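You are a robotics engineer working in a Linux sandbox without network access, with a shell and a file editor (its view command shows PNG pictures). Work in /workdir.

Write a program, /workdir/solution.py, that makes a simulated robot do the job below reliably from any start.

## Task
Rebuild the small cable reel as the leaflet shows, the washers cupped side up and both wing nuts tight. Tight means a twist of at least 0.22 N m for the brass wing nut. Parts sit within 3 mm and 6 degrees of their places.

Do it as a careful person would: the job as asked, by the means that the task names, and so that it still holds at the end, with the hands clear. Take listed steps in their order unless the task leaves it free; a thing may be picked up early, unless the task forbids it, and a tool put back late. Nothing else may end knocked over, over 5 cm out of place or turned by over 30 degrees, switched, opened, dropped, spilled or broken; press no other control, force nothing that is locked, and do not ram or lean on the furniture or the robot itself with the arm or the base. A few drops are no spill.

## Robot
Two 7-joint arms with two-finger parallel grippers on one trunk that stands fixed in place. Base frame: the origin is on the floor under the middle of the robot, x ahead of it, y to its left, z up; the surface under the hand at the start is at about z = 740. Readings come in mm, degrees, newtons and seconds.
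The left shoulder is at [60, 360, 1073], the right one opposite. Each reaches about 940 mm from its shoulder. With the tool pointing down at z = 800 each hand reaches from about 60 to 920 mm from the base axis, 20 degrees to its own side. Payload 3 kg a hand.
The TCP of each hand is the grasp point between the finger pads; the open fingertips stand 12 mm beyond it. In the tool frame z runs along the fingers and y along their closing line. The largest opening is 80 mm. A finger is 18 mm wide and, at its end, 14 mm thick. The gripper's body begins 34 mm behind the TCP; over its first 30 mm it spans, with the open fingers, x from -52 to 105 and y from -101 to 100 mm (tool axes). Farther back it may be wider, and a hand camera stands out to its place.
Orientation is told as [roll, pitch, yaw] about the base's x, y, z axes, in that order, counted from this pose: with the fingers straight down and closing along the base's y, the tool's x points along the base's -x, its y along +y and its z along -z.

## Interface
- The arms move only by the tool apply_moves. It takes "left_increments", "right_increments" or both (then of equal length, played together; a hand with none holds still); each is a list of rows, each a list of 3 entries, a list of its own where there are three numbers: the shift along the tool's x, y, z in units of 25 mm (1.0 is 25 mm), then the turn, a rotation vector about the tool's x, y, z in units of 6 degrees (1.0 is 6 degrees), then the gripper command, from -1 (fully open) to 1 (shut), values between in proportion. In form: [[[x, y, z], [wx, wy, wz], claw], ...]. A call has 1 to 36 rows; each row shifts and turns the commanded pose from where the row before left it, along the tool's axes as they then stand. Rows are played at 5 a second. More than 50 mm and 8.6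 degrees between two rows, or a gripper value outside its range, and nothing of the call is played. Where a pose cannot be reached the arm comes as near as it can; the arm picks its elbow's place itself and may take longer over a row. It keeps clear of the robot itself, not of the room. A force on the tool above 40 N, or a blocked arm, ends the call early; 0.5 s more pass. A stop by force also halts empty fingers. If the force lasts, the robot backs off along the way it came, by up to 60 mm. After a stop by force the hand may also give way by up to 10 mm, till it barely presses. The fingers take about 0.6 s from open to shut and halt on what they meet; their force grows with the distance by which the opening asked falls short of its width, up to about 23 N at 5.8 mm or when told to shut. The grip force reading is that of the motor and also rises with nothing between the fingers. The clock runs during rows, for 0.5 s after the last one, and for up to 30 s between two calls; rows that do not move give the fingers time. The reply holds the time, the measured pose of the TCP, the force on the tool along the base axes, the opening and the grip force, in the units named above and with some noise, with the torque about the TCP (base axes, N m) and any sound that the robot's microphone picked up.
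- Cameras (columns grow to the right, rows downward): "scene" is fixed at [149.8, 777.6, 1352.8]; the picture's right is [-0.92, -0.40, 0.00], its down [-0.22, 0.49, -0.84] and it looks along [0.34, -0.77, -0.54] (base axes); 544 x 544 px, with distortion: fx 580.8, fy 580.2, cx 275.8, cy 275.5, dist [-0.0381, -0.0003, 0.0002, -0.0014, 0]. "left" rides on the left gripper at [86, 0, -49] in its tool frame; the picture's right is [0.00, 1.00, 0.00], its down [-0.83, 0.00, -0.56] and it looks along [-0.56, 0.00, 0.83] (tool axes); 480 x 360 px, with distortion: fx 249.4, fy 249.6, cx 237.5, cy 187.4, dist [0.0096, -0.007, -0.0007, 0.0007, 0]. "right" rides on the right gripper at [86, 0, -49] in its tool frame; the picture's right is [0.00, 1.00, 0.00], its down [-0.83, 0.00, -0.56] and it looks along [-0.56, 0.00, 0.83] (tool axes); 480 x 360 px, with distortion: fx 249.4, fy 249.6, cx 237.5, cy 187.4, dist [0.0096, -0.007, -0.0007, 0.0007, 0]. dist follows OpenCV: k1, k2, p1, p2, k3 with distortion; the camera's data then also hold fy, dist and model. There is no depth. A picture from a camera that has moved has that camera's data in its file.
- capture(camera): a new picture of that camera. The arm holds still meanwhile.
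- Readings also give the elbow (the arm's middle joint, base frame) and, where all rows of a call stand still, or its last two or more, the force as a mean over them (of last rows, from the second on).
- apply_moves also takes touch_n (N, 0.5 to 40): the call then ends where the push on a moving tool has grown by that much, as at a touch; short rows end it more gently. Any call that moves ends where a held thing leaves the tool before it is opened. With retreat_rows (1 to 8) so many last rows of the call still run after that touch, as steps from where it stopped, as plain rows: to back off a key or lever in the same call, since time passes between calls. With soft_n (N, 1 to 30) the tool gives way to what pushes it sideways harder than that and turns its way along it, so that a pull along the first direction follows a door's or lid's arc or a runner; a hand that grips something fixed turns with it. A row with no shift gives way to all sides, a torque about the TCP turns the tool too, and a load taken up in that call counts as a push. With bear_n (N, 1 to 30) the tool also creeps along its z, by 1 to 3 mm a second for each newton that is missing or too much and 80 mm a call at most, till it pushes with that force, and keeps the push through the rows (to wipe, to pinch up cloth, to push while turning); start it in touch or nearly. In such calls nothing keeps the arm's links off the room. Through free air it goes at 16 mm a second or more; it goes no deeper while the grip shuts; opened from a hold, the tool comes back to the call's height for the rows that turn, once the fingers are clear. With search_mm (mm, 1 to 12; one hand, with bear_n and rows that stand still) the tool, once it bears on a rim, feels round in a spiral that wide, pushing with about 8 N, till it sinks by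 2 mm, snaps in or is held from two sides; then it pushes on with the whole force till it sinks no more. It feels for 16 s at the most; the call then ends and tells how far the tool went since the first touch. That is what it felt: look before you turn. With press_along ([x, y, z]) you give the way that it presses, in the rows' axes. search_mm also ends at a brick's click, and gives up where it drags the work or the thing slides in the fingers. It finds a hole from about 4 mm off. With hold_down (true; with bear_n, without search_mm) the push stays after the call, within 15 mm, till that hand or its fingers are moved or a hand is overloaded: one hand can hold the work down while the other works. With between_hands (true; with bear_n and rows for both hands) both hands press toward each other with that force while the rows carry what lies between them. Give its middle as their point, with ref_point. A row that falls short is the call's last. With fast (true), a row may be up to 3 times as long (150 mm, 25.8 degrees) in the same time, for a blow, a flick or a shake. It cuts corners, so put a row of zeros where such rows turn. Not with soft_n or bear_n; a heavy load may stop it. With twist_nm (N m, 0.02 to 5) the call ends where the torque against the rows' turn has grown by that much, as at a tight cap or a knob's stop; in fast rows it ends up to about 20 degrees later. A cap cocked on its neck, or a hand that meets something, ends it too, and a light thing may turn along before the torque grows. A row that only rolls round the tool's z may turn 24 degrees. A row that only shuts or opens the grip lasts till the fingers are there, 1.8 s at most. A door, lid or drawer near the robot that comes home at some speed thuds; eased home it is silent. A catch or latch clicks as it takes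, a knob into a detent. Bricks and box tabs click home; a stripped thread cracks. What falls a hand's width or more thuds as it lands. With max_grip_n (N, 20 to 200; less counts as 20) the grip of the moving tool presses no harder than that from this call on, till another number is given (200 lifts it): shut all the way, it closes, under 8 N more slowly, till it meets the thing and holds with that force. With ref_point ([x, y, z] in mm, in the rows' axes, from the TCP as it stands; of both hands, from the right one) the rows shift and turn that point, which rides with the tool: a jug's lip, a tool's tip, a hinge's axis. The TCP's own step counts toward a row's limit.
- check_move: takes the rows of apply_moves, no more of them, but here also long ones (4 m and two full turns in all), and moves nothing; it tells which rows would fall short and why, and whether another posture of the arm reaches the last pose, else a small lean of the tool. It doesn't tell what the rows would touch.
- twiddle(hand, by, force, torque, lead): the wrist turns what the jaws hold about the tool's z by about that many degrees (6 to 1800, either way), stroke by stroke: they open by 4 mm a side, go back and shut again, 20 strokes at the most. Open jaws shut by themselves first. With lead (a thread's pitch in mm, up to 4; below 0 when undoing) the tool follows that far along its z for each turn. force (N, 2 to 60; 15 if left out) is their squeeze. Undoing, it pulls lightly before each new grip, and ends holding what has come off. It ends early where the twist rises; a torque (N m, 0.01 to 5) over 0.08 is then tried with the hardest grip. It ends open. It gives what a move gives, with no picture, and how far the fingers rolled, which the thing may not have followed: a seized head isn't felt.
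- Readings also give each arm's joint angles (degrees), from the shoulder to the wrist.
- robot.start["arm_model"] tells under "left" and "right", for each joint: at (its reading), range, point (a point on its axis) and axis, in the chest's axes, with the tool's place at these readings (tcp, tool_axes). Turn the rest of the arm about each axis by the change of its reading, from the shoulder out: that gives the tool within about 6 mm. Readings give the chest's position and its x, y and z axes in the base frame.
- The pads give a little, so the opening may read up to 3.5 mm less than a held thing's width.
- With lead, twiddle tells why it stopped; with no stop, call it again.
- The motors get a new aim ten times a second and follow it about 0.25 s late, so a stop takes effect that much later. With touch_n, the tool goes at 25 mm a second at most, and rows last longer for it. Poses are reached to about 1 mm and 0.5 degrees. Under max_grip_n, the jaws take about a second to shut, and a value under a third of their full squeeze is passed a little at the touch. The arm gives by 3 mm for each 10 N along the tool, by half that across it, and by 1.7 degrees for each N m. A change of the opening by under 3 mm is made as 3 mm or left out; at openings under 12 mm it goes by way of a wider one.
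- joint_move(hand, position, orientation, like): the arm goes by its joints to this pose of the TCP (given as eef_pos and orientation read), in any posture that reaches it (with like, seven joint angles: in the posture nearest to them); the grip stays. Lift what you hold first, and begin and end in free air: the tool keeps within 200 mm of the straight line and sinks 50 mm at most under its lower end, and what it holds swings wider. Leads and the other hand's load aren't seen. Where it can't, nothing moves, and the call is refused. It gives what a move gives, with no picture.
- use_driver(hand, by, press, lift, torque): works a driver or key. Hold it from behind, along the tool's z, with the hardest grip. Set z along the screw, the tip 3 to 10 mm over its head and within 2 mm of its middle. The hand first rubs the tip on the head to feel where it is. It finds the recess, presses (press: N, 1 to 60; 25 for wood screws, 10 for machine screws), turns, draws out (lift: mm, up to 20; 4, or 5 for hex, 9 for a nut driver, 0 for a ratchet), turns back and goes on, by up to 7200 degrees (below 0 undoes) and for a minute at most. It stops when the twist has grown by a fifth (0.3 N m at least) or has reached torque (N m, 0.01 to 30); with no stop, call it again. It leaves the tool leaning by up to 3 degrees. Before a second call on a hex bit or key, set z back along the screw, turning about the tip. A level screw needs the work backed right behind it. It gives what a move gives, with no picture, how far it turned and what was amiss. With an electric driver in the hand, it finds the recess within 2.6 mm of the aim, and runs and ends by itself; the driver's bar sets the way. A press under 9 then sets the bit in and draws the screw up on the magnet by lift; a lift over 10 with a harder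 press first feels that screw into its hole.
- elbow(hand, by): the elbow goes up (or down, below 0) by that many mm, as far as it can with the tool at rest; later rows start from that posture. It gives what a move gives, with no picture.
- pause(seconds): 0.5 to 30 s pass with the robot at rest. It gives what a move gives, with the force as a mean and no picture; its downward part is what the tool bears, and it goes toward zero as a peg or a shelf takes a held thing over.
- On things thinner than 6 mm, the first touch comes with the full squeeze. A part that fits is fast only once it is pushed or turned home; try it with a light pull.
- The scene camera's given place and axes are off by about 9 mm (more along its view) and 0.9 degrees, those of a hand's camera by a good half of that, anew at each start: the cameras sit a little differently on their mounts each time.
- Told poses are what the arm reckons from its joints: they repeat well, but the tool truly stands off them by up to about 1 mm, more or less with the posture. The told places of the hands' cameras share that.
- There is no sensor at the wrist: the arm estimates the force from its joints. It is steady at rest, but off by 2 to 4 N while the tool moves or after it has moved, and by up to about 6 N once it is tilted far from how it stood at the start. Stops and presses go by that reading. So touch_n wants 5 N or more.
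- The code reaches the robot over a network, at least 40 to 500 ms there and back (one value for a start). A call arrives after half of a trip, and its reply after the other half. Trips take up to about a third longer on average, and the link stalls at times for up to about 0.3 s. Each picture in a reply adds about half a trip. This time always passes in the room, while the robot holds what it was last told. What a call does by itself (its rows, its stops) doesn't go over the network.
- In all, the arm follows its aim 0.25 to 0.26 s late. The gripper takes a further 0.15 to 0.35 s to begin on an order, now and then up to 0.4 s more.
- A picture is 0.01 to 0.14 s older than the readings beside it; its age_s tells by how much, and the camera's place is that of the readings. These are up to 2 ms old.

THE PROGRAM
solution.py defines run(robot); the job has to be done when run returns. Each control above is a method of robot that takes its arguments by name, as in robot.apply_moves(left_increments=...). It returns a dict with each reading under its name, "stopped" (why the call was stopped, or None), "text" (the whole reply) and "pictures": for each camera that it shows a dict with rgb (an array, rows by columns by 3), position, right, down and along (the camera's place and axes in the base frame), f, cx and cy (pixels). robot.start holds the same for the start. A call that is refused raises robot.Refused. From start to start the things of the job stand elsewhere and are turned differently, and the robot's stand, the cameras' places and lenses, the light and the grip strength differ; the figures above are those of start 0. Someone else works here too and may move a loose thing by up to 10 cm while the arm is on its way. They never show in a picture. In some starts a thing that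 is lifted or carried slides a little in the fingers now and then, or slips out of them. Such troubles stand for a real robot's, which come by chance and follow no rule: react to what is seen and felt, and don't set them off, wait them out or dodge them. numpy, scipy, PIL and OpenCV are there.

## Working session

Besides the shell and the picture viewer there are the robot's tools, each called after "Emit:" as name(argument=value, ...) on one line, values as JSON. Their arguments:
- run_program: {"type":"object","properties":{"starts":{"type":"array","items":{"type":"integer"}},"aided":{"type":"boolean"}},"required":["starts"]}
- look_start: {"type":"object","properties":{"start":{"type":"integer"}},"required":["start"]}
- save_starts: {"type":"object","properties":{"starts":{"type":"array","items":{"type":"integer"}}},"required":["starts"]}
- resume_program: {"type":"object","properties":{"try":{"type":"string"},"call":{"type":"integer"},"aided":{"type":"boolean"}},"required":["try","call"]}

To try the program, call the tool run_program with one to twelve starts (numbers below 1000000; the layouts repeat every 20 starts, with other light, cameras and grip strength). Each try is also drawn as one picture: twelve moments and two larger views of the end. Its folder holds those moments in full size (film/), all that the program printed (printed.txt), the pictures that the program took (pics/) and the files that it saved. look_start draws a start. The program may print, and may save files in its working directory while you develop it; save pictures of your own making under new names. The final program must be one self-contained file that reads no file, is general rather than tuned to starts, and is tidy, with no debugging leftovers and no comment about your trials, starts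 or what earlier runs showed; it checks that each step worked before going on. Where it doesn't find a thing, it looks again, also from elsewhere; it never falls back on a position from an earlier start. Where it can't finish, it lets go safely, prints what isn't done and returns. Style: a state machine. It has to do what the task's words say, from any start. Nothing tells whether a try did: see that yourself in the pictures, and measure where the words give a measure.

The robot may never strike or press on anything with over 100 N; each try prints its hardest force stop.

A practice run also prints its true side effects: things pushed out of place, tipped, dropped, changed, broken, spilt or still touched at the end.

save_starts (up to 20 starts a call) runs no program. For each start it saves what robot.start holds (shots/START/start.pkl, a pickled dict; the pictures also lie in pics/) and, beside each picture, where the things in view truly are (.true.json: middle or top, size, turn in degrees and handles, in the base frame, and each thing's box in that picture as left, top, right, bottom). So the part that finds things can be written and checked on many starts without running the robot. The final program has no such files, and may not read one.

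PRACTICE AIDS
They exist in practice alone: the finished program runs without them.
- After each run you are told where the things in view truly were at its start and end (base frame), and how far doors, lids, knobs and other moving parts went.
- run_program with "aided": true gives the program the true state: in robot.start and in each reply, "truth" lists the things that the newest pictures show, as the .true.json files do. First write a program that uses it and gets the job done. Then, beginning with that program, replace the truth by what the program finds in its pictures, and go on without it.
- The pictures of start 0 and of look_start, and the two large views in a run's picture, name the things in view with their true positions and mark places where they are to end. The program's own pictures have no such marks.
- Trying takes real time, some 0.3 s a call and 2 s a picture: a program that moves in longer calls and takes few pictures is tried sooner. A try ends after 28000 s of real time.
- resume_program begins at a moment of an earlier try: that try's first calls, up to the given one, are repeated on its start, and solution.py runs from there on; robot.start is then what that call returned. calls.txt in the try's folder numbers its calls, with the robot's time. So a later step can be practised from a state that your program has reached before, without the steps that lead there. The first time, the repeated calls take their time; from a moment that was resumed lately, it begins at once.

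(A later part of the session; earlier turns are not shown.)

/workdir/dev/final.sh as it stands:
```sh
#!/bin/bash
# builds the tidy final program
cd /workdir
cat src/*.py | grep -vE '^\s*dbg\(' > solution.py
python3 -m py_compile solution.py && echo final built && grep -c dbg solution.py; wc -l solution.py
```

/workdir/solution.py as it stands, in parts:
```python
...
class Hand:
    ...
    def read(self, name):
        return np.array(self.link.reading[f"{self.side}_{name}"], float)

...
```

```bash
cd /workdir; ls runs | tail -4; grep -n -B3 -A3 "TROUBLE" runs/058_start96/log.txt | cut -c1-250; grep -n "40 N\|stopped" runs/057_start82/log.txt | grep -v "as much as was asked" | cut -c1-220
```

```text
056_start96
056_start97
057_start82
058_start96
1-STATE find_stave after call 211
2-   #212 t456.0 apply l n7 p[350.1,-65.8,1102.9] o[-8.7,34.9,-82.2] F[-1.0,-0.8,0.9] T[0.05,-0.23,-0.14] g79.9/0.0 j[48,17,12,89,-8,109,-19] e[162,222,1351] 
3-      >> left hand out of reach, approached as far as the arm can: row 5 (row 5: the arm would meet the other arm; short by 7.0 mm and 2.0 degrees)
4:TROUBLE find_stave the left hand did not get through: out of reach
5-STATE check_staves after call 212
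6-   #213 t457.4 apply l n3 p[349.9,-65.8,1102.7] o[-8.7,34.9,-82.0] F[0.2,0.2,3.2] T[-0.12,-0.21,-0.04] g79.9/0.0 j[48,17,12,90,-8,109,-19] e[162,222,1351] 
7-   #214 t458.3 apply l n1 p[349.8,-65.9,1102.8] o[-8.7,34.9,-82.0] F[0.2,0.3,3.4] T[-0.14,-0.21,-0.03] g79.9/0.2 j[48,17,12,89,-8,109,-19] e[162,222,1351] 
--
118-      >> stopped in row 6 (left hand): the force on the tool changed by as much as was asked; the commanded pose now lies on the row's line, as far along as the tool got
119-   #275 t603.8 apply l n7 p[506.6,89.2,781.7] o[0.0,0.2,-76.0] F[-0.5,-1.2,0.4] T[-0.08,-0.2,-0.22] g0.0/27.4 j[16,28,13,131,-16,22,-33] e[266,280,1314] {'touch_n': 6.0}
120-      >> stopped in row 3 (left hand): the force on the tool changed by as much as was asked; the commanded pose now lies on the row's line, as far along as the tool got
121:TROUBLE drag_stave the hand met something above the stave
122-STATE check_staves after call 275
123-   #276 t605.2 apply l n3 p[506.7,89.0,782.0] o[0.0,0.1,-76.0] F[-0.5,-1.3,0.6] T[-0.07,-0.19,-0.23] g0.0/26.6 j[16,28,13,131,-16,22,-33] e[265,280,1314] 
124-   #277 t606.5 apply l n1 p[505.8,88.8,781.8] o[0.0,0.2,-76.5] F[0.8,0.0,0.8] T[0.03,0.11,-0.27] g13.9/0.1 j[16,28,13,131,-16,22,-34] e[265,280,1314] 
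```

```bash
cd /workdir; cat src/b_vision.py src/c_parts2.py
```

```text
# ---------------------------------------------------------------- seeing

class Pose:
    """Place and axes of a thing."""

    def __init__(self, pos, axes=None, yaw=0.0):
        self.pos = np.array(pos, float)
        self.axes = turn(yaw=yaw) if axes is None else np.array(axes, float)

    @property
    def yaw(self):
        return heading(self.axes[:, 0])

    @property
    def tilt(self):
        return math.degrees(math.acos(min(1.0, max(-1.0, self.axes[2, 2]))))

    def out(self, points):
        return np.asarray(points, float) @ self.axes.T + self.pos

    def into(self, points):
        return (np.asarray(points, float) - self.pos) @ self.axes

    def __matmul__(self, other):
        return Pose(self.out(other.pos), self.axes @ other.axes)

    def inverse(self):
        return Pose(-self.pos @ self.axes, self.axes.T)

    def shifted(self, shift):
        return Pose(self.pos + shift, self.axes)

    def raised(self, rise):
        return self.shifted(rise * UP)

    def at(self, height):
        return Pose(at_height(self.pos, height), self.axes)

    def backed(self, distance):
        """Drawn back along its own z."""
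        return self.shifted(-distance * self.axes[:, 2])

    def turned(self, yaw):
        """Turned about its own z."""
        return Pose(self.pos, self.axes @ turn(yaw=yaw))

    def nudged(self, step):
        """Shifted and turned along its own axes."""
        return Pose(self.out(step[:3]), self.axes @ spin(step[3:6]))


def camera_pose(picture):
    u, _, vt = np.linalg.svd(np.array([picture["right"], picture["down"], picture["along"]], float).T)
    return Pose(picture["position"], u @ vt)


def block(pose, low, high):
    """A box that hides what is behind it."""
    return pose, np.array(low, float), np.array(high, float)


class View:
    """A picture of a hand's camera, and how the room maps into it."""

    def __init__(self, picture, hand):
        self.hand = hand
        self.rgb = cv2.GaussianBlur(np.asarray(picture["rgb"], np.float32), (0, 0), 0.6)
        self.log = np.log(self.rgb + 6.0) - hand.colour_cast
        self.tool = Pose(hand.true_pos, camera_pose(picture).axes @ hand.mount.axes.T)
        self.told = self.tool @ hand.mount
        self.focal = vec(picture["f"], picture.get("fy", picture["f"]))
        self.centre = vec(picture["cx"], picture["cy"])
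        self.dist = np.array(picture.get("dist", np.zeros(5)), float)
        self.fingers = []
        for sign in (1, -1):
            for x, near, far, z0, z1 in ((10.5, -1.5, 15.5, -13.5, 13.5), (12.5, 0.0, 29.0, -60.0, -9.0)):
                y0, y1 = sorted((sign * (hand.gap / 2 + near), sign * (hand.gap / 2 + far)))
                self.fingers.append(block(self.tool, (-x, y0, z0), (x, y1, z1)))

    @property
    def camera(self):
        return self.told.nudged(self.hand.camera_fix)

    def project(self, points, camera=None):
        q = (camera or self.camera).into(points)
        depth = np.maximum(q[..., 2], 1e-3)
        x, y = np.clip(q[..., 0] / depth, -2, 2), np.clip(q[..., 1] / depth, -2, 2)
        k1, k2, p1, p2, k3 = self.dist
        r = np.minimum(x * x + y * y, 2.0)
        radial = 1 + r * (k1 + r * (k2 + r * k3))
        return np.stack([x * radial + 2 * p1 * x * y + p2 * (r + 2 * x * x),
                         y * radial + p1 * (r + 2 * y * y) + 2 * p2 * x * y], -1) * self.focal + self.centre

    def ray(self, pixel):
        lens = np.array([[self.focal[0], 0, self.centre[0]], [0, self.focal[1], self.centre[1]], [0, 0, 1]])
        flat = cv2.undistortPoints(np.asarray(pixel, float).reshape(1, 1, 2), lens, self.dist).ravel()
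        return self.camera.axes @ np.r_[flat, 1.0] / math.hypot(norm(flat), 1.0)

    def on_level(self, pixel, z):
        eye, ray = self.camera.pos, self.ray(pixel)
        return eye + ray * (z - eye[2]) / min(ray[2], -1e-3)

    def sees(self, points, blocks=()):
        """Which of the points are in the picture and behind neither a finger nor one of the blocks."""
        camera = self.camera
        pixels = self.project(points, camera)
        rows, columns = self.rgb.shape[:2]
        seen = np.all((pixels > 4) & (pixels < (columns - 5, rows - 5)), -1) & (camera.into(points)[..., 2] > 10)
        for pose, low, high in (*self.fingers, *blocks):
            eye = pose.into(camera.pos)
            ray = pose.into(points) - eye
            ray = np.where(np.abs(ray) < 1e-6, 1e-6, ray)
            a, b = (low - eye) / ray, (high - eye) / ray
            enter, leave = np.minimum(a, b).max(-1), np.maximum(a, b).min(-1)
            seen &= ~((enter < leave) & (enter < 1.0) & (leave > 0.0))
        return seen

    def sample(self, image, points):
        return pick_pixels(image, self.project(points))

    def plan(self, image, middle, half, cell):
        """The image as seen from straight above at the height of middle: values, where they hold, and their places."""
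        ticks = np.arange(-half, half + cell / 2, cell)
        x, y = np.meshgrid(middle[0] + ticks, middle[1] + ticks, indexing="ij")
        points = np.stack([x, y, np.full_like(x, middle[2])], -1)
        return self.sample(image, points), self.sees(points), points

    @property
    def blue(self):
        return self.log[..., 2]

    @property
    def brassiness(self):
        return self.log[..., 1] - self.log[..., 2]

    @property
    def greyness(self):
        return self.log[..., 2] - self.log[..., 0]

    @property
    def yellowness(self):
        return self.log[..., 1] - 0.55 * self.log[..., 0] - 0.45 * self.log[..., 2]

    @property
    def brown(self):
        """1 where the picture shows dark wood, as of the staves and the table."""
        smooth = cv2.GaussianBlur(np.dstack([self.greyness, self.yellowness]), (0, 0), 1.5)
        return ((smooth[..., 0] < -0.16) & (smooth[..., 1] < 0.006)).astype(np.float32)


def crossing(sightings):
    """The point nearest to the rays of these (view, pixel) pairs."""
    across = [np.eye(3) - np.outer(view.ray(pixel), view.ray(pixel)) for view, pixel in sightings]
    return np.linalg.solve(sum(across), sum(a @ view.camera.pos for a, (view, _) in zip(across, sightings)))


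def pick_pixels(image, pixels):
    return map_coordinates(image, [pixels[..., 1], pixels[..., 0]], order=1, mode="nearest")


def segment(a, b, bright, spacing=3.0, margin=1.5):
    """Rows of an outline: point, direction of the edge, direction of its brighter side."""
    a, b = np.array(a, float), np.array(b, float)
    length = norm(b - a)
    along = (b - a) / length
    steps = np.linspace(margin, length - margin, max(2, round(length / spacing)))
    return np.c_[a + steps[:, None] * along, np.tile(np.r_[along, bright], (len(steps), 1))]


def circle(middle, radius, count, bright_outside):
    angles = np.arange(count) * 2 * np.pi / count
    out = np.stack([np.cos(angles), np.sin(angles), 0 * angles], 1)
    return np.c_[np.asarray(middle, float) + radius * out, np.cross(UP, out), out if bright_outside else -out]


def rectangle(pose, half_x, half_y, bright_outside, spacing=3.0):
    sign = 1 if bright_outside else -1
    sides = [segment((k * half_x, -half_y, 0), (k * half_x, half_y, 0), (k * sign, 0, 0), spacing, 2.5) for k in (-1, 1)]
    sides += [segment((-half_x, k * half_y, 0), (half_x, k * half_y, 0), (0, k * sign, 0), spacing, 2.5) for k in (-1, 1)]
    return placed(np.vstack(sides), pose)


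def placed(outline, pose):
    return np.c_[pose.out(outline[:, :3]), outline[:, 3:6] @ pose.axes.T, outline[:, 6:] @ pose.axes.T]


def find_edges(view, image, outline, reach, either_way=False):
    """Looks across each piece of the outline for its edge; gives pixels, normals and which were found."""
    points = outline[:, :3]
    pixels = view.project(points)
    along = view.project(points + outline[:, 3:6]) - pixels
    along /= np.maximum(np.linalg.norm(along, axis=1, keepdims=True), 1e-9)
    normal = np.stack([-along[:, 1], along[:, 0]], 1)
    normal *= np.sign((normal * (view.project(points + outline[:, 6:]) - pixels)).sum(1))[:, None]
    offsets = np.arange(-reach - 1.25, reach + 1.26, 0.25)
    line = pixels[:, None] + offsets[None, :, None] * normal[:, None]
    profile = sum(pick_pixels(image, line + k * along[:, None]) for k in (-1, 0, 1)) / 3
    slope, offsets = (profile[:, 8:] - profile[:, :-8]) / 2.0, offsets[4:-4]
    if either_way:
        slope = np.abs(slope)
    peak = (slope[:, 1:-1] >= slope[:, :-2]) & (slope[:, 1:-1] >= slope[:, 2:])
    best = 1 + (peak * slope[:, 1:-1] * np.exp(-0.5 * (offsets[1:-1] / reach) ** 2)).argmax(1)
    index = np.arange(len(points))
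    before, top, after = slope[index, best - 1], slope[index, best], slope[index, best + 1]
    fine = np.clip(0.5 * (before - after) / np.minimum(before - 2 * top + after, -1e-9), -1, 1)
    found = peak[index, best - 1] & (top > 0.025 * np.median(profile, 1).clip(20.0))
    return pixels + (offsets[best] + 0.25 * fine)[:, None] * normal, normal, found


class Model:
    """The edges of a thing that a camera at a given place can see, and the colour plane that shows them."""
    either_way = False

    def plane(self, view):
        return view.rgb[..., 1]

    def outline(self, eye):
        raise NotImplementedError


def fit(model, views, pose, freedom, reaches=(6, 3, 2, 1.5), blocks=(), camera_freedom=None):
    """Moves the pose till the model's edges lie on those in the views; gives it with the share of edges that match.

    freedom tells how far the pose may be off along and about its own axes (0: not at all).
    With camera_freedom the place of the camera on its hand is corrected too.
    """
    hand = views[0].hand
    spread = np.r_[freedom, np.zeros(6) if camera_freedom is None else camera_freedom].astype(float)
    free = spread > 0
    state = np.r_[np.zeros(6), hand.camera_fix]
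    share = 0.0
    for reach in reaches:
        now, sightings, expected = pose.nudged(state), [], 0
        for view in views:
            outline = model.outline(now.into(view.camera.pos))
            outline = outline[view.sees(now.out(outline[:, :3]), blocks)]
            pixels, normals, found = find_edges(view, model.plane(view), placed(outline, now), reach, model.either_way)
            sightings.append((view, outline[found, :3], pixels[found], normals[found]))
            expected += len(outline)
        if sum(len(s[1]) for s in sightings) < 12:
            return pose, 0.0

        def misses(values):
            trial = state.copy()
            trial[free] = values
            there = pose.nudged(trial)
            return np.concatenate([((view.project(there.out(points), view.told.nudged(trial[6:])) - pixels) * normals).sum(1)
                                   for view, points, pixels, normals in sightings])

        soft = max(0.3, reach / 4)
        for _ in range(4):
            values = state[free]
            miss = misses(values)
            slopes = np.stack([(misses(values + 0.01 * unit) - miss) / 0.01 for unit in np.eye(len(values))], 1)
            weight = 1 / (1 + (miss / soft) ** 2) / (2.5 * soft) ** 2
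            state[free] -= np.linalg.solve(slopes.T @ (slopes * weight[:, None]) + np.diag(spread[free] ** -2.0),
                                           slopes.T @ (weight * miss) + values / spread[free] ** 2)
        hand.camera_fix = state[6:].copy()
        share = float((np.abs(misses(state[free])) < 0.8).sum() / expected)
    return pose.nudged(state), share


def best_fit(model, views, guesses, *arguments):
    return max((fit(model, views, guess, *arguments) for guess in guesses), key=lambda result: result[1])


def match(values, valid, inner, outer):
    """For each cell of a plan, the mean under the inner mask less the mean under the outer one."""
    weight = valid.astype(np.float32)
    means = []
    for mask in (inner, outer):
        kernel = mask.astype(np.float32) / mask.sum()
        cover = cv2.filter2D(weight, -1, kernel, borderType=cv2.BORDER_CONSTANT)
        total = cv2.filter2D(values.astype(np.float32) * weight, -1, kernel, borderType=cv2.BORDER_CONSTANT)
        means.append(np.where(cover > 0.5, total / np.maximum(cover, 1e-3), np.nan))
    return np.nan_to_num(means[0] - means[1], nan=-1.0)


def peaks(score, count, radius):
    score, found = score.copy(), []
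    for _ in range(count):
        i, j = np.unravel_index(score.argmax(), score.shape)
        if score[i, j] <= 0:
            break
        found.append((i, j))
        score[max(0, i - radius):i + radius + 1, max(0, j - radius):j + radius + 1] = -1
    return found


def cell_grid(half, cell):
    ticks = np.arange(-round(half / cell), round(half / cell) + 1) * cell
    return np.meshgrid(ticks, ticks, indexing="ij")


# ---------------------------------------------------------------- a stave that has fallen

STAVE_HALVES = vec(STAVE_THICKNESS, STAVE_WIDTH, STAVE_BODY) / 2
STAVE_MIDDLE = Pose((0, 0, STAVE_BODY / 2))
STAVE_POINTS = np.vstack([lattice((-6, 6), (-23, 0, 23), np.linspace(-40, 40, 9)), lattice((-6, 6), (-14, 14), (-50, 50))])
RESTING = [turn(), turn(pitch=90), turn(roll=90)]
RACK_BEDS = [Pose((x, y, RACK_HEIGHT + half), turn(roll=end) @ turn(yaw=side + flip)) @ STAVE_MIDDLE.inverse()
             for x in (-60, 60) for y in (-55, 55) for end in (-90, 90) for side, half in ((0, 23), (90, 6)) for flip in (0, 180)]
PROPPED = [turn(pitch=pitch) for pitch in (-68, -45, -22, 22, 45, 68)]


class LooseStave(Model):
    """Origin in the middle. Each piece of an edge comes with the normals of the two faces that meet there."""
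    either_way = True

    def __init__(self, spacing):
        x, y, z = np.eye(3)
        half, wide, narrow, end = STAVE_THICKNESS / 2, STAVE_WIDTH / 2, TENON_WIDTH / 2, STAVE_BODY / 2 + TENON_LENGTH - 1.0
        pieces = []
        for i, j, k in itertools.product((-1, 1), repeat=3):
            shoulder = vec(i * half, j * wide, k * STAVE_BODY / 2)
            neck, tip = vec(i * half, j * narrow, shoulder[2]), vec(i * half, j * narrow, k * end)
            for a, b, one, other in ((shoulder, shoulder * (1, 1, 0), i * x, j * y), (shoulder, neck, i * x, k * z), (neck, tip, i * x, j * y),
                                     (tip, tip * (1, 0, 1), i * x, k * z), (shoulder, shoulder * (0, 1, 1), j * y, k * z)):
                count = max(1, round(norm(b - a) / spacing))
                pieces += [np.r_[a + (n + 0.5) / count * (b - a), np.abs(b - a) / norm(b - a), one, other] for n in range(count)]
        self.pieces = np.array(pieces)

    def facing(self, eyes):
        """For each eye and piece, how many of its two faces show."""
        points = self.pieces[:, :3]
        return sum((eyes @ normals.T > (points * normals).sum(1)).astype(np.int8) for normals in (self.pieces[:, 6:9], self.pieces[:, 9:]))

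    def outline(self, eye):
        pieces = self.pieces[self.facing(eye) > 0]
        return np.c_[pieces[:, :6], pieces[:, 6:9] + pieces[:, 9:]]


class EdgeMap:
    """How much more of an edge a view shows at each pixel, and in each direction, than round about."""
    DIRECTIONS = 12

    def __init__(self, view):
        self.view, self.brown = view, view.brown
        down, right = np.gradient(view.log.mean(2))
        layers = []
        for angle in np.arange(self.DIRECTIONS) * 180.0 / self.DIRECTIONS:
            c, s, _ = toward(angle)
            edge = np.clip((np.abs(c * down - s * right) - np.abs(c * right + s * down)) / 0.05, 0, 1).astype(np.float32)
            edge = cv2.GaussianBlur(cv2.dilate(edge, np.ones((3, 3))), (0, 0), 1.0)
            layers.append(edge - cv2.blur(edge, (31, 31)))
        self.layers = np.array(layers)

    def likeness(self, model, middles, axes):
        """How well a stave with these axes, at each of these places, explains the view."""
        view = self.view
        centres = view.project(middles)
        steps = np.stack([view.project(middles + axis) - centres for axis in axes.T], 1)
        pixels = np.round(view.project(middles[:, None] + model.pieces[:, :3] @ axes.T)).astype(int).clip(0, np.subtract(self.brown.shape[::-1], 1))
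        layers = np.round(np.arctan2(steps[..., 1], steps[..., 0]) / np.pi * self.DIRECTIONS).astype(int) % self.DIRECTIONS
        which = model.pieces[:, 3:6].argmax(1)
        weights = (model.facing((view.camera.pos - middles) @ axes) > 0) * np.linalg.norm(steps, axis=2)[:, which]
        edges = (self.layers[layers[:, which], pixels[..., 1], pixels[..., 0]] * weights).sum(1) / np.maximum(weights.sum(1), 1e-6)
        inside = view.sample(self.brown, middles[:, None] + lattice((0,), (-14, 14), (-30, 0, 30)) @ axes.T).mean(1)
        return edges - 0.3 * (1.0 - inside)


def resting_guesses(views, relief, middle, half, postures, blocks):
    """Likely poses of a stave that rests on the relief in one of these postures, the best first."""
    model, maps, cell = LooseStave(13.0), [EdgeMap(view) for view in views], 6.0
    x, y = cell_grid(half, cell)
    places = np.stack([middle[0] + x, middle[1] + y, 0 * x], -1).reshape(-1, 3)
    best, poses = np.zeros(len(places)), np.zeros((len(places), 4, 3))
    for posture in postures:
        for yaw in range(0, 180, 9):
            axes = turn(yaw=yaw) @ posture
            middles = places - relief.above(places[:, None] + STAVE_POINTS @ axes.T)[:, None] * UP
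            if yaw == 0:
                shown = np.array([view.sees(middles, blocks) for view in views])
                browns = np.array([view.sample(edges.brown, middles) for view, edges in zip(views, maps)])
                tried = np.flatnonzero((shown * browns).sum(0) > 1.2)
            scores = np.array([edges.likeness(model, middles[tried], axes) for edges in maps])
            scores = (scores * shown[:, tried]).sum(0) / np.sqrt(len(views) * shown[:, tried].sum(0))
            better = tried[scores > best[tried]]
            best[better] = scores[scores > best[tried]]
            poses[better, 0], poses[better, 1:] = middles[better], axes
    poses = poses.reshape(*x.shape, 4, 3)
    return [(Pose(poses[i, j, 0], poses[i, j, 1:]), best.reshape(x.shape)[i, j]) for i, j in peaks(best.reshape(x.shape), 8, 3)]


def best_guesses(views, trials):
    """Each trial gives a stave's axes and places for its middle; gives the six best poses with their scores."""
    model, maps, guesses = LooseStave(13.0), [EdgeMap(view) for view in views], []
    for axes, middles in trials:
        scores = np.mean([edges.likeness(model, middles, axes) for edges in maps], 0)
        guesses.append((Pose(middles[scores.argmax()], axes), scores.max()))
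    return sorted(guesses, key=lambda guess: -guess[1])[:6]


def leaning_guesses(views, slot):
    """Likely poses of a stave that leans any way with its foot at this slot."""
    feet = slot.out(lattice(range(-8, 9, 4), range(-16, 17, 4), range(0, 17, 4)))
    leans = [slot.axes @ turn(*angles) for angles in itertools.product(range(-44, 45, 11), range(-33, 34, 11), (-12, 0, 12))]
    return best_guesses(views, ((axes, feet + axes @ STAVE_MIDDLE.pos) for axes in leans))


def nearby_guesses(views, stave):
    """Likely poses near this one, however the stave is rolled about its length."""
    middles = stave.pos + lattice(*[range(-12, 13, 3)] * 3)
    tipped = [stave.axes @ turn(*angles) for angles in itertools.product((-10, 0, 10), repeat=2)]
    return best_guesses(views, ((axes @ turn(yaw=roll), middles) for axes in tipped for roll in range(0, 180, 15)))


def fit_loose_staves(views, guesses, blocks):
    """The guesses fitted to the views, each with its likeness; the best first."""
    fits = [(*fit(LooseStave(3.0), views, guess, (8, 8, 8, 12, 12, 12), (6, 4, 3, 2, 1.5), blocks), score) for guess, score in guesses]
    return sorted(((stave, share + score) for stave, share, score in fits), key=lambda sighting: -sighting[1])
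```

```bash
cd /workdir; cat src/c_parts.py
```

```text
# ---------------------------------------------------------------- the parts (mm)

TABLE, NEAR_EDGE = 740.0, 280.0
BOARD_HEIGHT = 9.0
FLANGE_RADIUS, FLANGE_THICKNESS = 100.0, 12.0
SLOT_CIRCLE, BOLT_OFFSET = 58.0, 34.0
BASE_HEIGHT = 17.0
STAND_HEIGHT = 44.0
BOLT_LENGTH = 109.0
STAVE_BODY, STAVE_WIDTH, STAVE_THICKNESS = 80.0, 46.0, 12.0
TENON_LENGTH, TENON_WIDTH = 11.0, 28.0
WASHER_RADIUS, WASHER_HEIGHT = 18.0, 5.0
RACK_HEIGHT = 12.0
RACK_PLACES = [(x, y) for x in (-60.0, 60.0) for y in (-68.0, 0.0, 68.0)]
PEGS = [((-112, 82, 15), 7.0), ((-112, 30, 15), 7.0), ((-112, -27, 8), 5.0), ((-112, -80, 8), 5.0)]
STAND_PLACE, STAND_RADIUS = 45.0, 42.5

LYING_FLAT = (15, 15, 0, 0, 0, 10)


def slot_pose(flange, number):
    """Slot 0 lies behind a bolt; x points outward."""
    return flange @ Pose(SLOT_CIRCLE * toward(60.0 * number), yaw=60.0 * number)


def bolt_pose(flange, number):
    return flange @ Pose(BOLT_OFFSET * toward(180.0 * number))


def bolt_blocks(base):
    return [block(bolt_pose(base, k), (-5, -5, 0), (5, 5, BOLT_LENGTH + 1)) for k in (0, 1)]


def stave_blocks(stave):
    return [block(stave, (-7.5, -24.5, -1), (7.5, 24.5, STAVE_BODY + 1)),
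            block(stave, (-7.5, -15.5, -TENON_LENGTH - 1), (7.5, 15.5, STAVE_BODY + TENON_LENGTH + 1))]


class Flange(Model):
    """Origin in the middle of the upper face, x along the bolts."""

    def __init__(self, slots=range(6), holes=False):
        edges = [circle((0, 0, 0), 10.7, 14, True)]
        edges += [rectangle(slot_pose(Pose((0, 0, 0)), k), 6.35, 14.3, True) for k in slots]
        edges += [circle((k * BOLT_OFFSET, 0, 0), 4.4, 8, True) for k in (-1, 1) if holes]
        self.openings = np.vstack(edges)
        self.rim = circle((0, 0, 0), FLANGE_RADIUS - 0.3, 100, False)

    def plane(self, view):
        return view.rgb[..., 2]

    def outline(self, eye):
        rim = self.rim.copy()
        wall_seen = (rim[:, :2] @ eye[:2] / FLANGE_RADIUS - FLANGE_RADIUS) / max(eye[2], 1.0)
        rim[wall_seen > 0, 2] = -FLANGE_THICKNESS
        return np.vstack([self.openings, rim[(wall_seen <= 0) | (wall_seen > 0.25)]])


def slot_contrast(view, pose):
    """How much darker the six slots are than the wood between them."""
    ring = np.array([turn(yaw=30.0 * k) @ (SLOT_CIRCLE + k % 2 * d, (1 - k % 2) * d, 0) for k in range(12) for d in (-8, 0, 8)])
    light = view.sample(view.blue, pose.out(ring)).reshape(6, 2, 3).mean(2)
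    return float(np.mean(light[:, 1] - light[:, 0]))


def find_flange(view, near, half, model=Flange(), blocks=(), tilt=0.0):
    """A flange whose face lies at the height of the pose near; of its six like yaws, the nearest to that pose's."""
    cell = 4.0
    values, valid, points = view.plan(view.greyness, near.pos, half, cell)
    radius = np.hypot(*cell_grid(125.0, cell))
    score = match(values, valid, (radius > 70) & (radius < 95), (radius > 107) & (radius < 125))
    best, best_share = None, 0.55
    for i, j in peaks(score, 4, 15):
        guesses = [Pose(points[i, j] + (x, y, 0), yaw=near.yaw + yaw) for x in (-6, 0, 6) for y in (-6, 0, 6) for yaw in range(-30, 30, 3)]
        guess = max(guesses, key=lambda pose: slot_contrast(view, pose))
        pose, share = fit(model, [view], guess, (15, 15, 3 + tilt, tilt, tilt, 10), (10, 7, 4, 2, 1.5), blocks)
        if share > best_share and abs(pose.pos[2] - near.pos[2]) < 24:
            best, best_share = pose, share
    return best


def agree(views, flange):
    """Shifts the camera on its hand till the views show the flange in about one place; gives that pose."""
    sightings = [(view, find_flange(view, flange, 150.0)) for view in views]
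    rows = [np.c_[np.eye(3), -view.told.axes, seen.pos - flange.pos] for view, seen in sightings if seen]
    system = np.vstack(rows + [np.c_[np.diag([0.01, 0.01, 0.05, 0.1, 0.1, 0.1]), np.zeros(6)]])
    shifts = np.linalg.lstsq(system[:, :6], system[:, 6], rcond=None)[0]
    views[0].hand.camera_fix[:3] += shifts[3:]
    return flange.shifted(shifts[:3])


def bolt_contrast(views, flange):
    """How plainly the views show two bolts that stand on the flange's x axis."""
    total = []
    for view, k in itertools.product(views, (0, 1)):
        shank = bolt_pose(flange, k).out(np.outer(np.linspace(3, BOLT_LENGTH - 5, 30), UP))
        side = np.cross(UP, shank[0] - view.camera.pos)
        side *= 7.0 / max(norm(side), 1e-6)
        left, middle, right = (np.stack([view.sample(view.log[..., c], shank + s * side) for c in range(3)], 1) for s in (-1, 0, 1))
        total.append(np.median(np.minimum(np.abs(middle - left).max(1), np.abs(middle - right).max(1))))
    return np.mean(total)


def along_bolts(views, flange):
    """The flange's pose, turned by whole slots so that x runs through its two bolts."""
    return max((flange.turned(yaw) for yaw in (0, 60, -60)), key=lambda pose: bolt_contrast(views, pose))


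def along_holes(views, flange):
    """The flange's pose, turned by whole slots so that x runs through its two bolt holes."""
    def light(pose):
        return sum(view.sample(view.blue, np.array([bolt_pose(pose, k).pos for k in (0, 1)])).sum() for view in views)
    return min((flange.turned(yaw) for yaw in (0, 60, -60)), key=light)


class Board(Model):
    """Origin in the middle of the upper face, x along the long side."""

    def outline(self, eye):
        return rectangle(Pose((0, 0, 0)), 150.0, 110.0, False, 8.0)


def find_board(view, middle, half):
    """A board whose face lies at the height of middle."""
    cell = 5.0
    values, valid, points = view.plan(view.yellowness, middle, half, cell)
    values = np.clip((values - np.median(values[valid])) / 0.05, 0.0, 1.0).astype(np.float32) * valid
    values = cv2.morphologyEx(cv2.medianBlur(values, 3), cv2.MORPH_CLOSE, np.ones((11, 11)))
    x, y = cell_grid(215.0, cell)
    yaws = np.arange(-90.0, 90.0, 4.0)
    scores = []
    for yaw in yaws:
        c, s, _ = toward(yaw)
        outside = np.maximum(np.abs(c * x + s * y) - 150.0, np.abs(c * y - s * x) - 110.0)
        scores.append(match(values, valid, outside < -2, (outside > 2) & (outside < 24)))
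    scores = np.array(scores)
    for i, j in peaks(scores.max(0), 2, 35):
        board, share = fit(Board(), [view], Pose(points[i, j], yaw=yaws[scores[:, i, j].argmax()]), LYING_FLAT, (8, 4, 2, 1.5))
        dbg("  board", board.pos, board.yaw, share)
        if share > 0.55:
            return board
    return None


def bare_until(view, start):
    """How far along x the table is seen to be bare, from a line across it through start."""
    greyness, valid, points = view.plan(view.greyness, start + (300, 0, 0), 300.0, 5.0)
    bare = ((greyness < -0.16) & valid).sum(1) > np.maximum(0.88 * valid.sum(1), 45)
    return points[np.argmin(np.r_[bare[:-1], False]), 0, 0]


def stand_likeness(view, tray, last_seen):
    """How well the stand fits on this end of the flange board: by where it last was, else by its colour."""
    top = tray.out((STAND_PLACE, 0, STAND_HEIGHT - BOARD_HEIGHT))
    colour = np.median(view.sample(view.brassiness, np.vstack([disc(top, radius) for radius in (15, 25, 35)])))
    return colour - min(20.0, norm((top - last_seen)[:2]))


def rack_poses(board):
    return [board @ Pose((x, y, RACK_HEIGHT)) for x, y in RACK_PLACES]


class Stave(Model):
    """Origin between the lower shoulders, x through the thickness, y along the width."""

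    def __init__(self, sunk):
        self.sunk = sunk

    def outline(self, eye):
        half, wide, narrow = STAVE_THICKNESS / 2, STAVE_WIDTH / 2 - 0.15, TENON_WIDTH / 2 - 0.15
        near = half if eye[0] > 0 else -half
        low, high = 2.0 - TENON_LENGTH, STAVE_BODY + TENON_LENGTH - 2.0
        edges = []
        for side in (-1, 1):
            out = (0, side, 0)
            for y, z0, z1 in ((wide, 0, STAVE_BODY), (narrow, STAVE_BODY + 4, high), (narrow, low, 0)):
                if z0 < 0 and self.sunk:
                    continue
                x = -near if side * eye[1] > y else near
                edges.append(segment((x, side * y, z0), (x, side * y, z1), out, 2.5))
            edges.append(segment((near, side * narrow, 0), (near, side * wide, 0), -UP, 2.0))
            edges.append(segment((-near, side * (narrow + 2), STAVE_BODY), (-near, side * wide, STAVE_BODY), UP, 2.5))
        if not self.sunk:
            edges.append(segment((near, -narrow, low), (near, narrow, low), -UP, 2.0, 2.5))
        return np.vstack(edges)


class OpenReel(Flange):
    """The bolted flange with staves in some of its slots, seen from above."""

    def __init__(self, filled):
        super().__init__([k for k in range(6) if k not in filled])
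        self.staves = [slot_pose(Pose((0, 0, 0)), k) for k in filled]

    def outline(self, eye):
        return np.vstack([super().outline(eye)] + [placed(Stave(True).outline(stave.into(eye))[::3], stave) for stave in self.staves])


class Drum(Model):
    """The bolted flange with all its staves, seen from the side."""
    either_way = True

    def plane(self, view):
        return view.rgb[..., 2]

    def outline(self, eye):
        staves = [slot_pose(Pose((0, 0, 0)), k) for k in range(6)]
        edges = [Flange(()).outline(eye)[14:]]
        for stave in staves:
            if stave.into(eye)[0] > 20:
                edges.append(placed(segment((6, -23, 0), (6, 23, 0), -UP, 2.0), stave))
                edges += [placed(segment((6, y, 0), (6, y, 25), (0, y / 23, 0), 2.0), stave) for y in (-22.85, 22.85) if np.sign(y) * stave.into(eye)[1] < 23]
        edges = np.vstack(edges)
        return edges[edges[:, :2] @ eye[:2] > -20.0 * norm(eye[:2])]


def is_taken(view, place, blocks=()):
    """Whether a stave stands in this slot."""
    if not view.sees(place.out([(0, 0, 0), (0, 0, STAVE_BODY)])).all():
        raise Trouble("a slot is out of sight")
    beside = place.out([(0, y, z) for y in (-18, 18) for z in (0, STAVE_BODY / 2, STAVE_BODY)])
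    return view.sample(view.brown, beside).mean() > 0.6 and fit(Stave(True), [view], place, (1, 1, 1, 1, 1, 1), (3, 2, 1.5), blocks)[1] > 0.55


def is_covered(view, place, blocks):
    """Whether a stave lies or leans on this slot."""
    around = place.out([(0, -19, 0), (0, 19, 0), *lattice((-11, 11), (-8, 8), (0,))])
    return view.sample(view.brown, around[view.sees(around, blocks)]).sum() > 1.5


class Washer(Model):
    """Origin in the middle of the rim, z out of the hollow."""

    def __init__(self):
        self.rim = circle((0, 0, 0), WASHER_RADIUS, 48, False)

    def plane(self, view):
        return view.rgb[..., 2] - view.rgb[..., 0] + 80.0

    def outline(self, eye):
        return self.rim


def is_hollow_up(view, washer):
    """Whether the hole shows below the rim rather than above it."""
    side = np.cross(washer.axes[:, 2], view.camera.pos - washer.pos)

    def contrast(rise):
        points = washer.out((0, 0, rise)) + np.outer((-8, -1.5, 0, 1.5, 8), side / norm(side))
        colours = np.stack([view.sample(view.log[..., c], points) for c in range(3)], 1)
        return min(np.abs(colours[1:4].mean(0) - colours[k]).max() for k in (0, 4))
    dbg("  hollow", [round(float(contrast(r)), 2) for r in (-5, -4, -3, -2, -1, 0, 1, 2, 3, 4, 5)])
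    return max(map(contrast, (-4, -3))) > max(map(contrast, (2, 3))) - 0.08


def find_washers(view, middle, half, blocks=()):
    """Poses of the washers that lie level at about the height of middle."""
    cell = 2.0
    values, valid, points = view.plan(view.greyness, middle, half, cell)
    radius = np.hypot(*cell_grid(28.0, cell))
    score = match(values, valid, (radius > 7) & (radius < 15), (radius > 21) & (radius < 28))
    washers = []
    for i, j in peaks(score - 0.12, 6, 12):
        washer, share = fit(Washer(), [view], Pose(points[i, j]), (5, 5, 3, 0, 0, 0), (4, 2, 1.5), blocks)
        if share > 0.7 and abs(washer.pos[2] - middle[2]) < 15:
            washers.append(washer)
    return washers


# A wing nut's origin is the middle of its foot; x runs along the wings and z along the bore.
WING_OUTLINE = [(7.0, 3.5), (9.3, 3.4), (14.4, 6.1), (19.3, 13.0), (18.8, 18.7), (16.0, 20.6), (11.1, 19.7), (6.5, 12.3)]
NUT_PARTS = [np.vstack([circle((0, 0, 0), 8.1, 16, True), circle((0, 0, 11.2), 7.0, 16, True)])[:, :3]]
NUT_PARTS += [np.array([(side * x, y, z) for x, z in WING_OUTLINE for y in (-1.65, 1.65)]) for side in (-1, 1)]
NUT_MIDDLE = vec(0, 0, 10.0)
NUT_SPAN, WING_TIP_HEIGHT = 38.6, 16.0
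NUT_POSTURES = [turn(yaw=yaw) for yaw in range(0, 180, 15)]
NUT_POSTURES += [turn(tilt, 0, yaw) @ turn(yaw=roll) for yaw in range(0, 360, 15) for tilt, roll in ((35, 0), (90, -25), (90, 0), (90, 25), (120, 0))]
NUT_FREEDOM = (9, 9, 9, 30, 30, 30)
BRASS, PALE_BRASS = 0.53, 0.27


def brass_patches(view, least, level=BRASS, known=()):
    """For each patch of brass colour with at least so many pixels, outside the known solids: its middle pixel and its mask."""
    brassiness = view.brassiness
    mask = (brassiness > level) & (view.log[..., 0] > view.log[..., 1]) & (view.rgb[..., 1] > 25)
    mask = cv2.morphologyEx(mask.astype(np.uint8), cv2.MORPH_CLOSE, np.ones((5, 5)))
    for points in known:
        cv2.fillConvexPoly(mask, cv2.convexHull(np.round(view.project(points)).astype(np.int32)), 0)
    count, labels, stats, middles = cv2.connectedComponentsWithStats(mask)
    patches = [(middles[k], labels == k) for k in range(1, count) if stats[k, cv2.CC_STAT_AREA] >= least]
    return [(middle, mask) for middle, mask in patches if np.percentile(brassiness[mask], 90) > level + 0.15]


def has_nut(view, tip):
    """Whether brass shows round the tip of a bolt."""
    rings = np.vstack([disc(tip - 4 * UP, radius) for radius in (5, 7, 9, 11, 13)])
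    return np.percentile(view.sample(view.brassiness, rings), 88) > PALE_BRASS


class Silhouette:
    """The patch of brass that a view shows nearest to a point, to be compared with a wing nut in some pose."""

    def __init__(self, view, point, within, level=BRASS, known=()):
        self.view = view
        scale = view.focal[0] / norm(point - view.camera.pos)
        expected = view.project(point)
        patches = [patch for patch in brass_patches(view, 60 * scale ** 2, level, known) if norm(patch[0] - expected) < within * scale]
        if not patches:
            raise Trouble("the wing nut is not where it was")
        self.middle, mask = min(patches, key=lambda patch: norm(patch[0] - expected))
        self.size = 2 * round(max(30 * scale, 5 * scale + np.abs(np.argwhere(mask) - self.middle[::-1]).max()))
        self.corner = np.round(self.middle).astype(int) - self.size // 2
        near = cv2.dilate(mask.astype(np.uint8), np.ones((5, 5)))
        self.brass = self.window(np.clip(0.5 + (view.brassiness - level) / 0.28, 0, 1) * near)
        self.valid = self.window(np.ones(mask.shape))

    def window(self, image):
        shift = np.float32([[1, 0, -self.corner[0]], [0, 1, -self.corner[1]]])
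        return cv2.warpAffine(image.astype(np.float32), shift, (self.size, self.size))

    def drawing(self, parts):
        fine = 3
        drawing = np.zeros((fine * self.size, fine * self.size), np.uint8)
        for points in parts:
            pixels = (self.view.project(points) - self.corner + 0.5) * fine - 0.5
            cv2.fillConvexPoly(drawing, cv2.convexHull(np.round(16 * pixels).astype(np.int32)), 255, cv2.LINE_AA, 4)
        drawing = cv2.resize(drawing, (self.size, self.size), interpolation=cv2.INTER_AREA).astype(np.float32) / 255
        return cv2.GaussianBlur(drawing, (0, 0), 1.0)

    def without(self, parts):
        """A copy that leaves out what things with these corners cover."""
        rest = copy(self)
        rest.valid = self.valid * (1 - self.drawing(parts))
        return rest

    def difference(self, *nuts):
        return ((self.drawing(nut_parts(*nuts)) - self.brass) * self.valid).ravel()


def nut_parts(*nuts):
    return [nut.out(part) for nut in nuts for part in NUT_PARTS]


def nut_misfit(silhouettes, *nuts):
    return sum((s.difference(*nuts) ** 2).sum() for s in silhouettes) / sum(s.brass.sum() for s in silhouettes)


def fit_nut(silhouettes, nut, freedom, rounds=10):
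    """Moves the nut about its middle till it covers the silhouettes; gives its pose and the share of them that is missed."""
    spread = np.array(freedom, float)
    middle, step = nut @ Pose(NUT_MIDDLE), np.zeros(6)

    def posed(values):
        return middle.nudged(values) @ Pose(-NUT_MIDDLE)

    def misses(values):
        return np.concatenate([s.difference(posed(values)) for s in silhouettes])

    probes = np.diag([0.3, 0.3, 0.3, 1.5, 1.5, 1.5])
    for _ in range(rounds):
        slopes = np.stack([(misses(step + probe) - misses(step - probe)) / (2 * probe.sum()) for probe in probes], 1)
        step -= np.linalg.solve(slopes.T @ slopes + np.diag(2.0 / spread ** 2), slopes.T @ misses(step) + 2.0 * step / spread ** 2)
    return posed(step), nut_misfit(silhouettes, posed(step))


def likely_nuts(silhouettes, middles, count):
    """So many poses, near these middles, in which a wing nut covers the silhouettes well; the best first."""
    guesses = sorted((Pose(middle, axes) @ Pose(-NUT_MIDDLE) for middle in middles for axes in NUT_POSTURES), key=partial(nut_misfit, silhouettes))
    return sorted((fit_nut(silhouettes, guess, NUT_FREEDOM)[0] for guess in guesses[:count]), key=partial(nut_misfit, silhouettes))


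def find_nuts(silhouettes):
    """The pose of the wing nut, standing or lying, that shows in silhouettes from two sides; or the poses of two that touch."""
    middle = crossing([(s.view, s.middle) for s in silhouettes])
    nuts = likely_nuts(silhouettes, [middle], 3)[:1]

    def besides(nut):
        return [s.without(nut_parts(nut)) for s in silhouettes]

    def pair_with(first):
        second = likely_nuts(besides(first), [2 * middle - first.out(NUT_MIDDLE)], 2)[0]
        for _ in range(3):
            first, second = second, fit_nut(besides(second), first, NUT_FREEDOM)[0]
        return [first, second]

    if nut_misfit(silhouettes, *nuts) > 0.2:
        middles = [middle + radius * toward(angle) for radius in (10.0, 17.0) for angle in range(0, 360, 30)]
        nuts = min(map(pair_with, likely_nuts(silhouettes, middles, 6)), key=lambda pair: nut_misfit(silhouettes, *pair))
    dbg("  nut found", [(nut.out(NUT_MIDDLE), round(nut.tilt), round(nut.yaw)) for nut in nuts], nut_misfit(silhouettes, *nuts))
    if nut_misfit(silhouettes, *nuts) > 0.2 or any(norm(a.out(NUT_MIDDLE) - b.out(NUT_MIDDLE)) < 8.0 for a, b in itertools.combinations(nuts, 2)):
        raise Trouble("the brass thing does not look like a wing nut")
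    return nuts


# ---------------------------------------------------------------- room for the hand

def lattice(xs, ys, zs):
    return np.array(list(itertools.product(xs, ys, zs)), float)


def slab(pose, half_x, half_y, height=0.0):
    return pose.out(lattice((-half_x, half_x), (-half_y, half_y), (height,)))


def disc(middle, radius):
    return circle(middle, radius, 24, True)[:, :3]


HAND_BODY = np.vstack([lattice(np.linspace(-30, 30, 7), np.linspace(-100, 100, 21), (-34, -64, -94)),
                       lattice(np.linspace(-50, 105, 16), (-24, -12, 0, 12, 24), (-34, -64)),
                       disc((0, 0, -125), 55.0), disc((0, 0, -165), 55.0), disc((0, 0, -WRIST_BEHIND), WRIST_RADIUS)])
FINGER = np.vstack([lattice(np.linspace(-9, 9, 7), np.linspace(0, 14, 6), (FINGERTIP, 1.0)),
                    lattice(np.linspace(-12, 12, 7), (0, 7, 14, 21, 28), (-10, -22))])


class Relief:
    """How high the things on the table stand, on a grid of one millimetre."""
    CORNER, SIZE = vec(100, -750), (1000, 1500)

    def __init__(self, solids):
        self.fine = np.full(self.SIZE, TABLE, np.float32)
        for points in sorted(solids, key=lambda points: points[:, 2].max()):
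            cv2.fillConvexPoly(self.fine, cv2.convexHull(self.cells(points)[:, ::-1].copy()), float(points[:, 2].max()))
        self.coarse = cv2.dilate(self.fine, cv2.getStructuringElement(cv2.MORPH_ELLIPSE, (17, 17)))

    def cells(self, points):
        return np.clip(np.round(points[..., :2] - self.CORNER), 0, np.subtract(self.SIZE, 1)).astype(np.int32)

    def above(self, points, heights=None):
        """How far the lowest of the points, along their last axis but one, is above what lies under it."""
        cells = self.cells(points)
        return (points[..., 2] - (self.fine if heights is None else heights)[cells[..., 0], cells[..., 1]]).min(-1)

    def hit(self, view, pixel, height):
        """Where the pixel's ray first comes that near to what lies under it."""
        points = view.camera.pos + np.arange(60.0, 900.0)[:, None] * view.ray(pixel)
        return points[np.argmax(np.r_[self.above(points[:-1, None]) < height, True])]

    def hidden(self, tool, points):
        """How many of the points that lie in the open are behind something, for the camera of the tool in this pose."""
        points = points[self.above(points[:, None]) > 0][:, None]
        return int((self.above(points + np.linspace(0.0, 0.9, 60)[:, None] * (tool.out(CAMERA_PLACE) - points)) < 0).sum())

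    def freedom(self, points, way):
        """How freely a thing with these points slides that way: 0 if nothing hinders it, else below that."""
        return sum(min(0.0, self.above(points + part * way)) for part in (0.2, 0.4, 0.7, 1.0))

    def room(self, tool, *gaps):
        """How far the hand could sink from this pose, with its fingers that far apart."""
        fingers = np.vstack([(FINGER + (0, gap / 2, 0)) * (1, side, 1) for gap in gaps for side in (-1, 1)])
        return float(min(self.above(tool.out(fingers)), self.above(tool.out(HAND_BODY), self.coarse) - 4.0))
```

```bash
cd /workdir; cat > dev/unused.py <<'EOF'
import ast, re, sys, builtins
src = open('solution.py').read()
tree = ast.parse(src)
loads = [n.id for n in ast.walk(tree) if isinstance(n, ast.Name) and isinstance(n.ctx, ast.Load)]
attrs = [n.attr for n in ast.walk(tree) if isinstance(n, ast.Attribute) and isinstance(n.ctx, ast.Load)]
strs = [n.value for n in ast.walk(tree) if isinstance(n, ast.Constant) and isinstance(n.value, str)]
defined = set(dir(builtins))
for n in ast.walk(tree):
    if isinstance(n, ast.Name) and isinstance(n.ctx, ast.Store): defined.add(n.id)
    if isinstance(n, (ast.FunctionDef, ast.ClassDef)): defined.add(n.name)
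    if isinstance(n, ast.arg): defined.add(n.arg)
    if isinstance(n, ast.alias): defined.add(n.asname or n.name)
    if isinstance(n, ast.ExceptHandler) and n.name: defined.add(n.name)
print('undefined', set(loads) - defined)
for n in tree.body:
    if isinstance(n, ast.Assign):
        for t in ast.walk(n):
            if isinstance(t, ast.Name) and isinstance(t.ctx, ast.Store) and t.id not in loads: print('const', t.id)
    if isinstance(n, (ast.Import, ast.ImportFrom)):
        for a in n.names:
            if (a.asname or a.name) not in loads: print('import', a.name)
for f in ast.walk(tree):
    if isinstance(f, (ast.FunctionDef, ast.ClassDef)) and not f.name.startswith('__') and f.name not in loads + attrs + strs: print('def', f.name)
    if isinstance(f, ast.FunctionDef):
        l = {n.id for n in ast.walk(f) if isinstance(n, ast.Name) and isinstance(n.ctx, ast.Load)}
        for n in ast.walk(f):
            if isinstance(n, ast.Name) and isinstance(n.ctx, ast.Store) and n.id not in l and n.id != '_': print('var', f.name, n.id, n.lineno)
        for a in f.args.args:
            if a.arg not in l and a.arg != 'self': print('arg', f.name, a.arg)
for n in ast.walk(tree):
    if isinstance(n, ast.Attribute) and isinstance(n.ctx, ast.Store) and n.attr not in attrs: print('attr', n.attr, n.lineno)
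stored = {n.attr for n in ast.walk(tree) if isinstance(n, ast.Attribute) and isinstance(n.ctx, ast.Store)} | {f.name for f in ast.walk(tree) if isinstance(f, ast.FunctionDef)} | defined
print('self-attrs never set', {n.attr for n in ast.walk(tree) if isinstance(n, ast.Attribute) and isinstance(n.value, ast.Name) and n.value.id in ('self', 'hand', 'pair', 'view', 'relief') and n.attr not in stored})
print('longest', max(map(len, src.split('\n'))))
EOF
dev/final.sh; python3 dev/unused.py; cat dev/ed.py
```

```text
final built
0
2448 solution.py
undefined set()
const WASHER_HEIGHT
def run
arg outline eye
arg outline eye
arg outline eye
var find_top share 1467
var find_base share 1481
var washer_grip cost 2041
var take_nut cost 2205
self-attrs never set set()
longest 172
import os; os.chdir('/workdir')
def sub(p, a, b):
    p='src/'+p+'.py'; s=open(p).read(); assert s.count(a)==1, (p, a, s.count(a)); open(p,'w').write(s.replace(a,b))
def span(p, a, b, new):
    p='src/'+p+'.py'; s=open(p).read(); i=s.index(a); j=s.index(b,i) if b else len(s); open(p,'w').write(s[:i]+new+s[j:])
```

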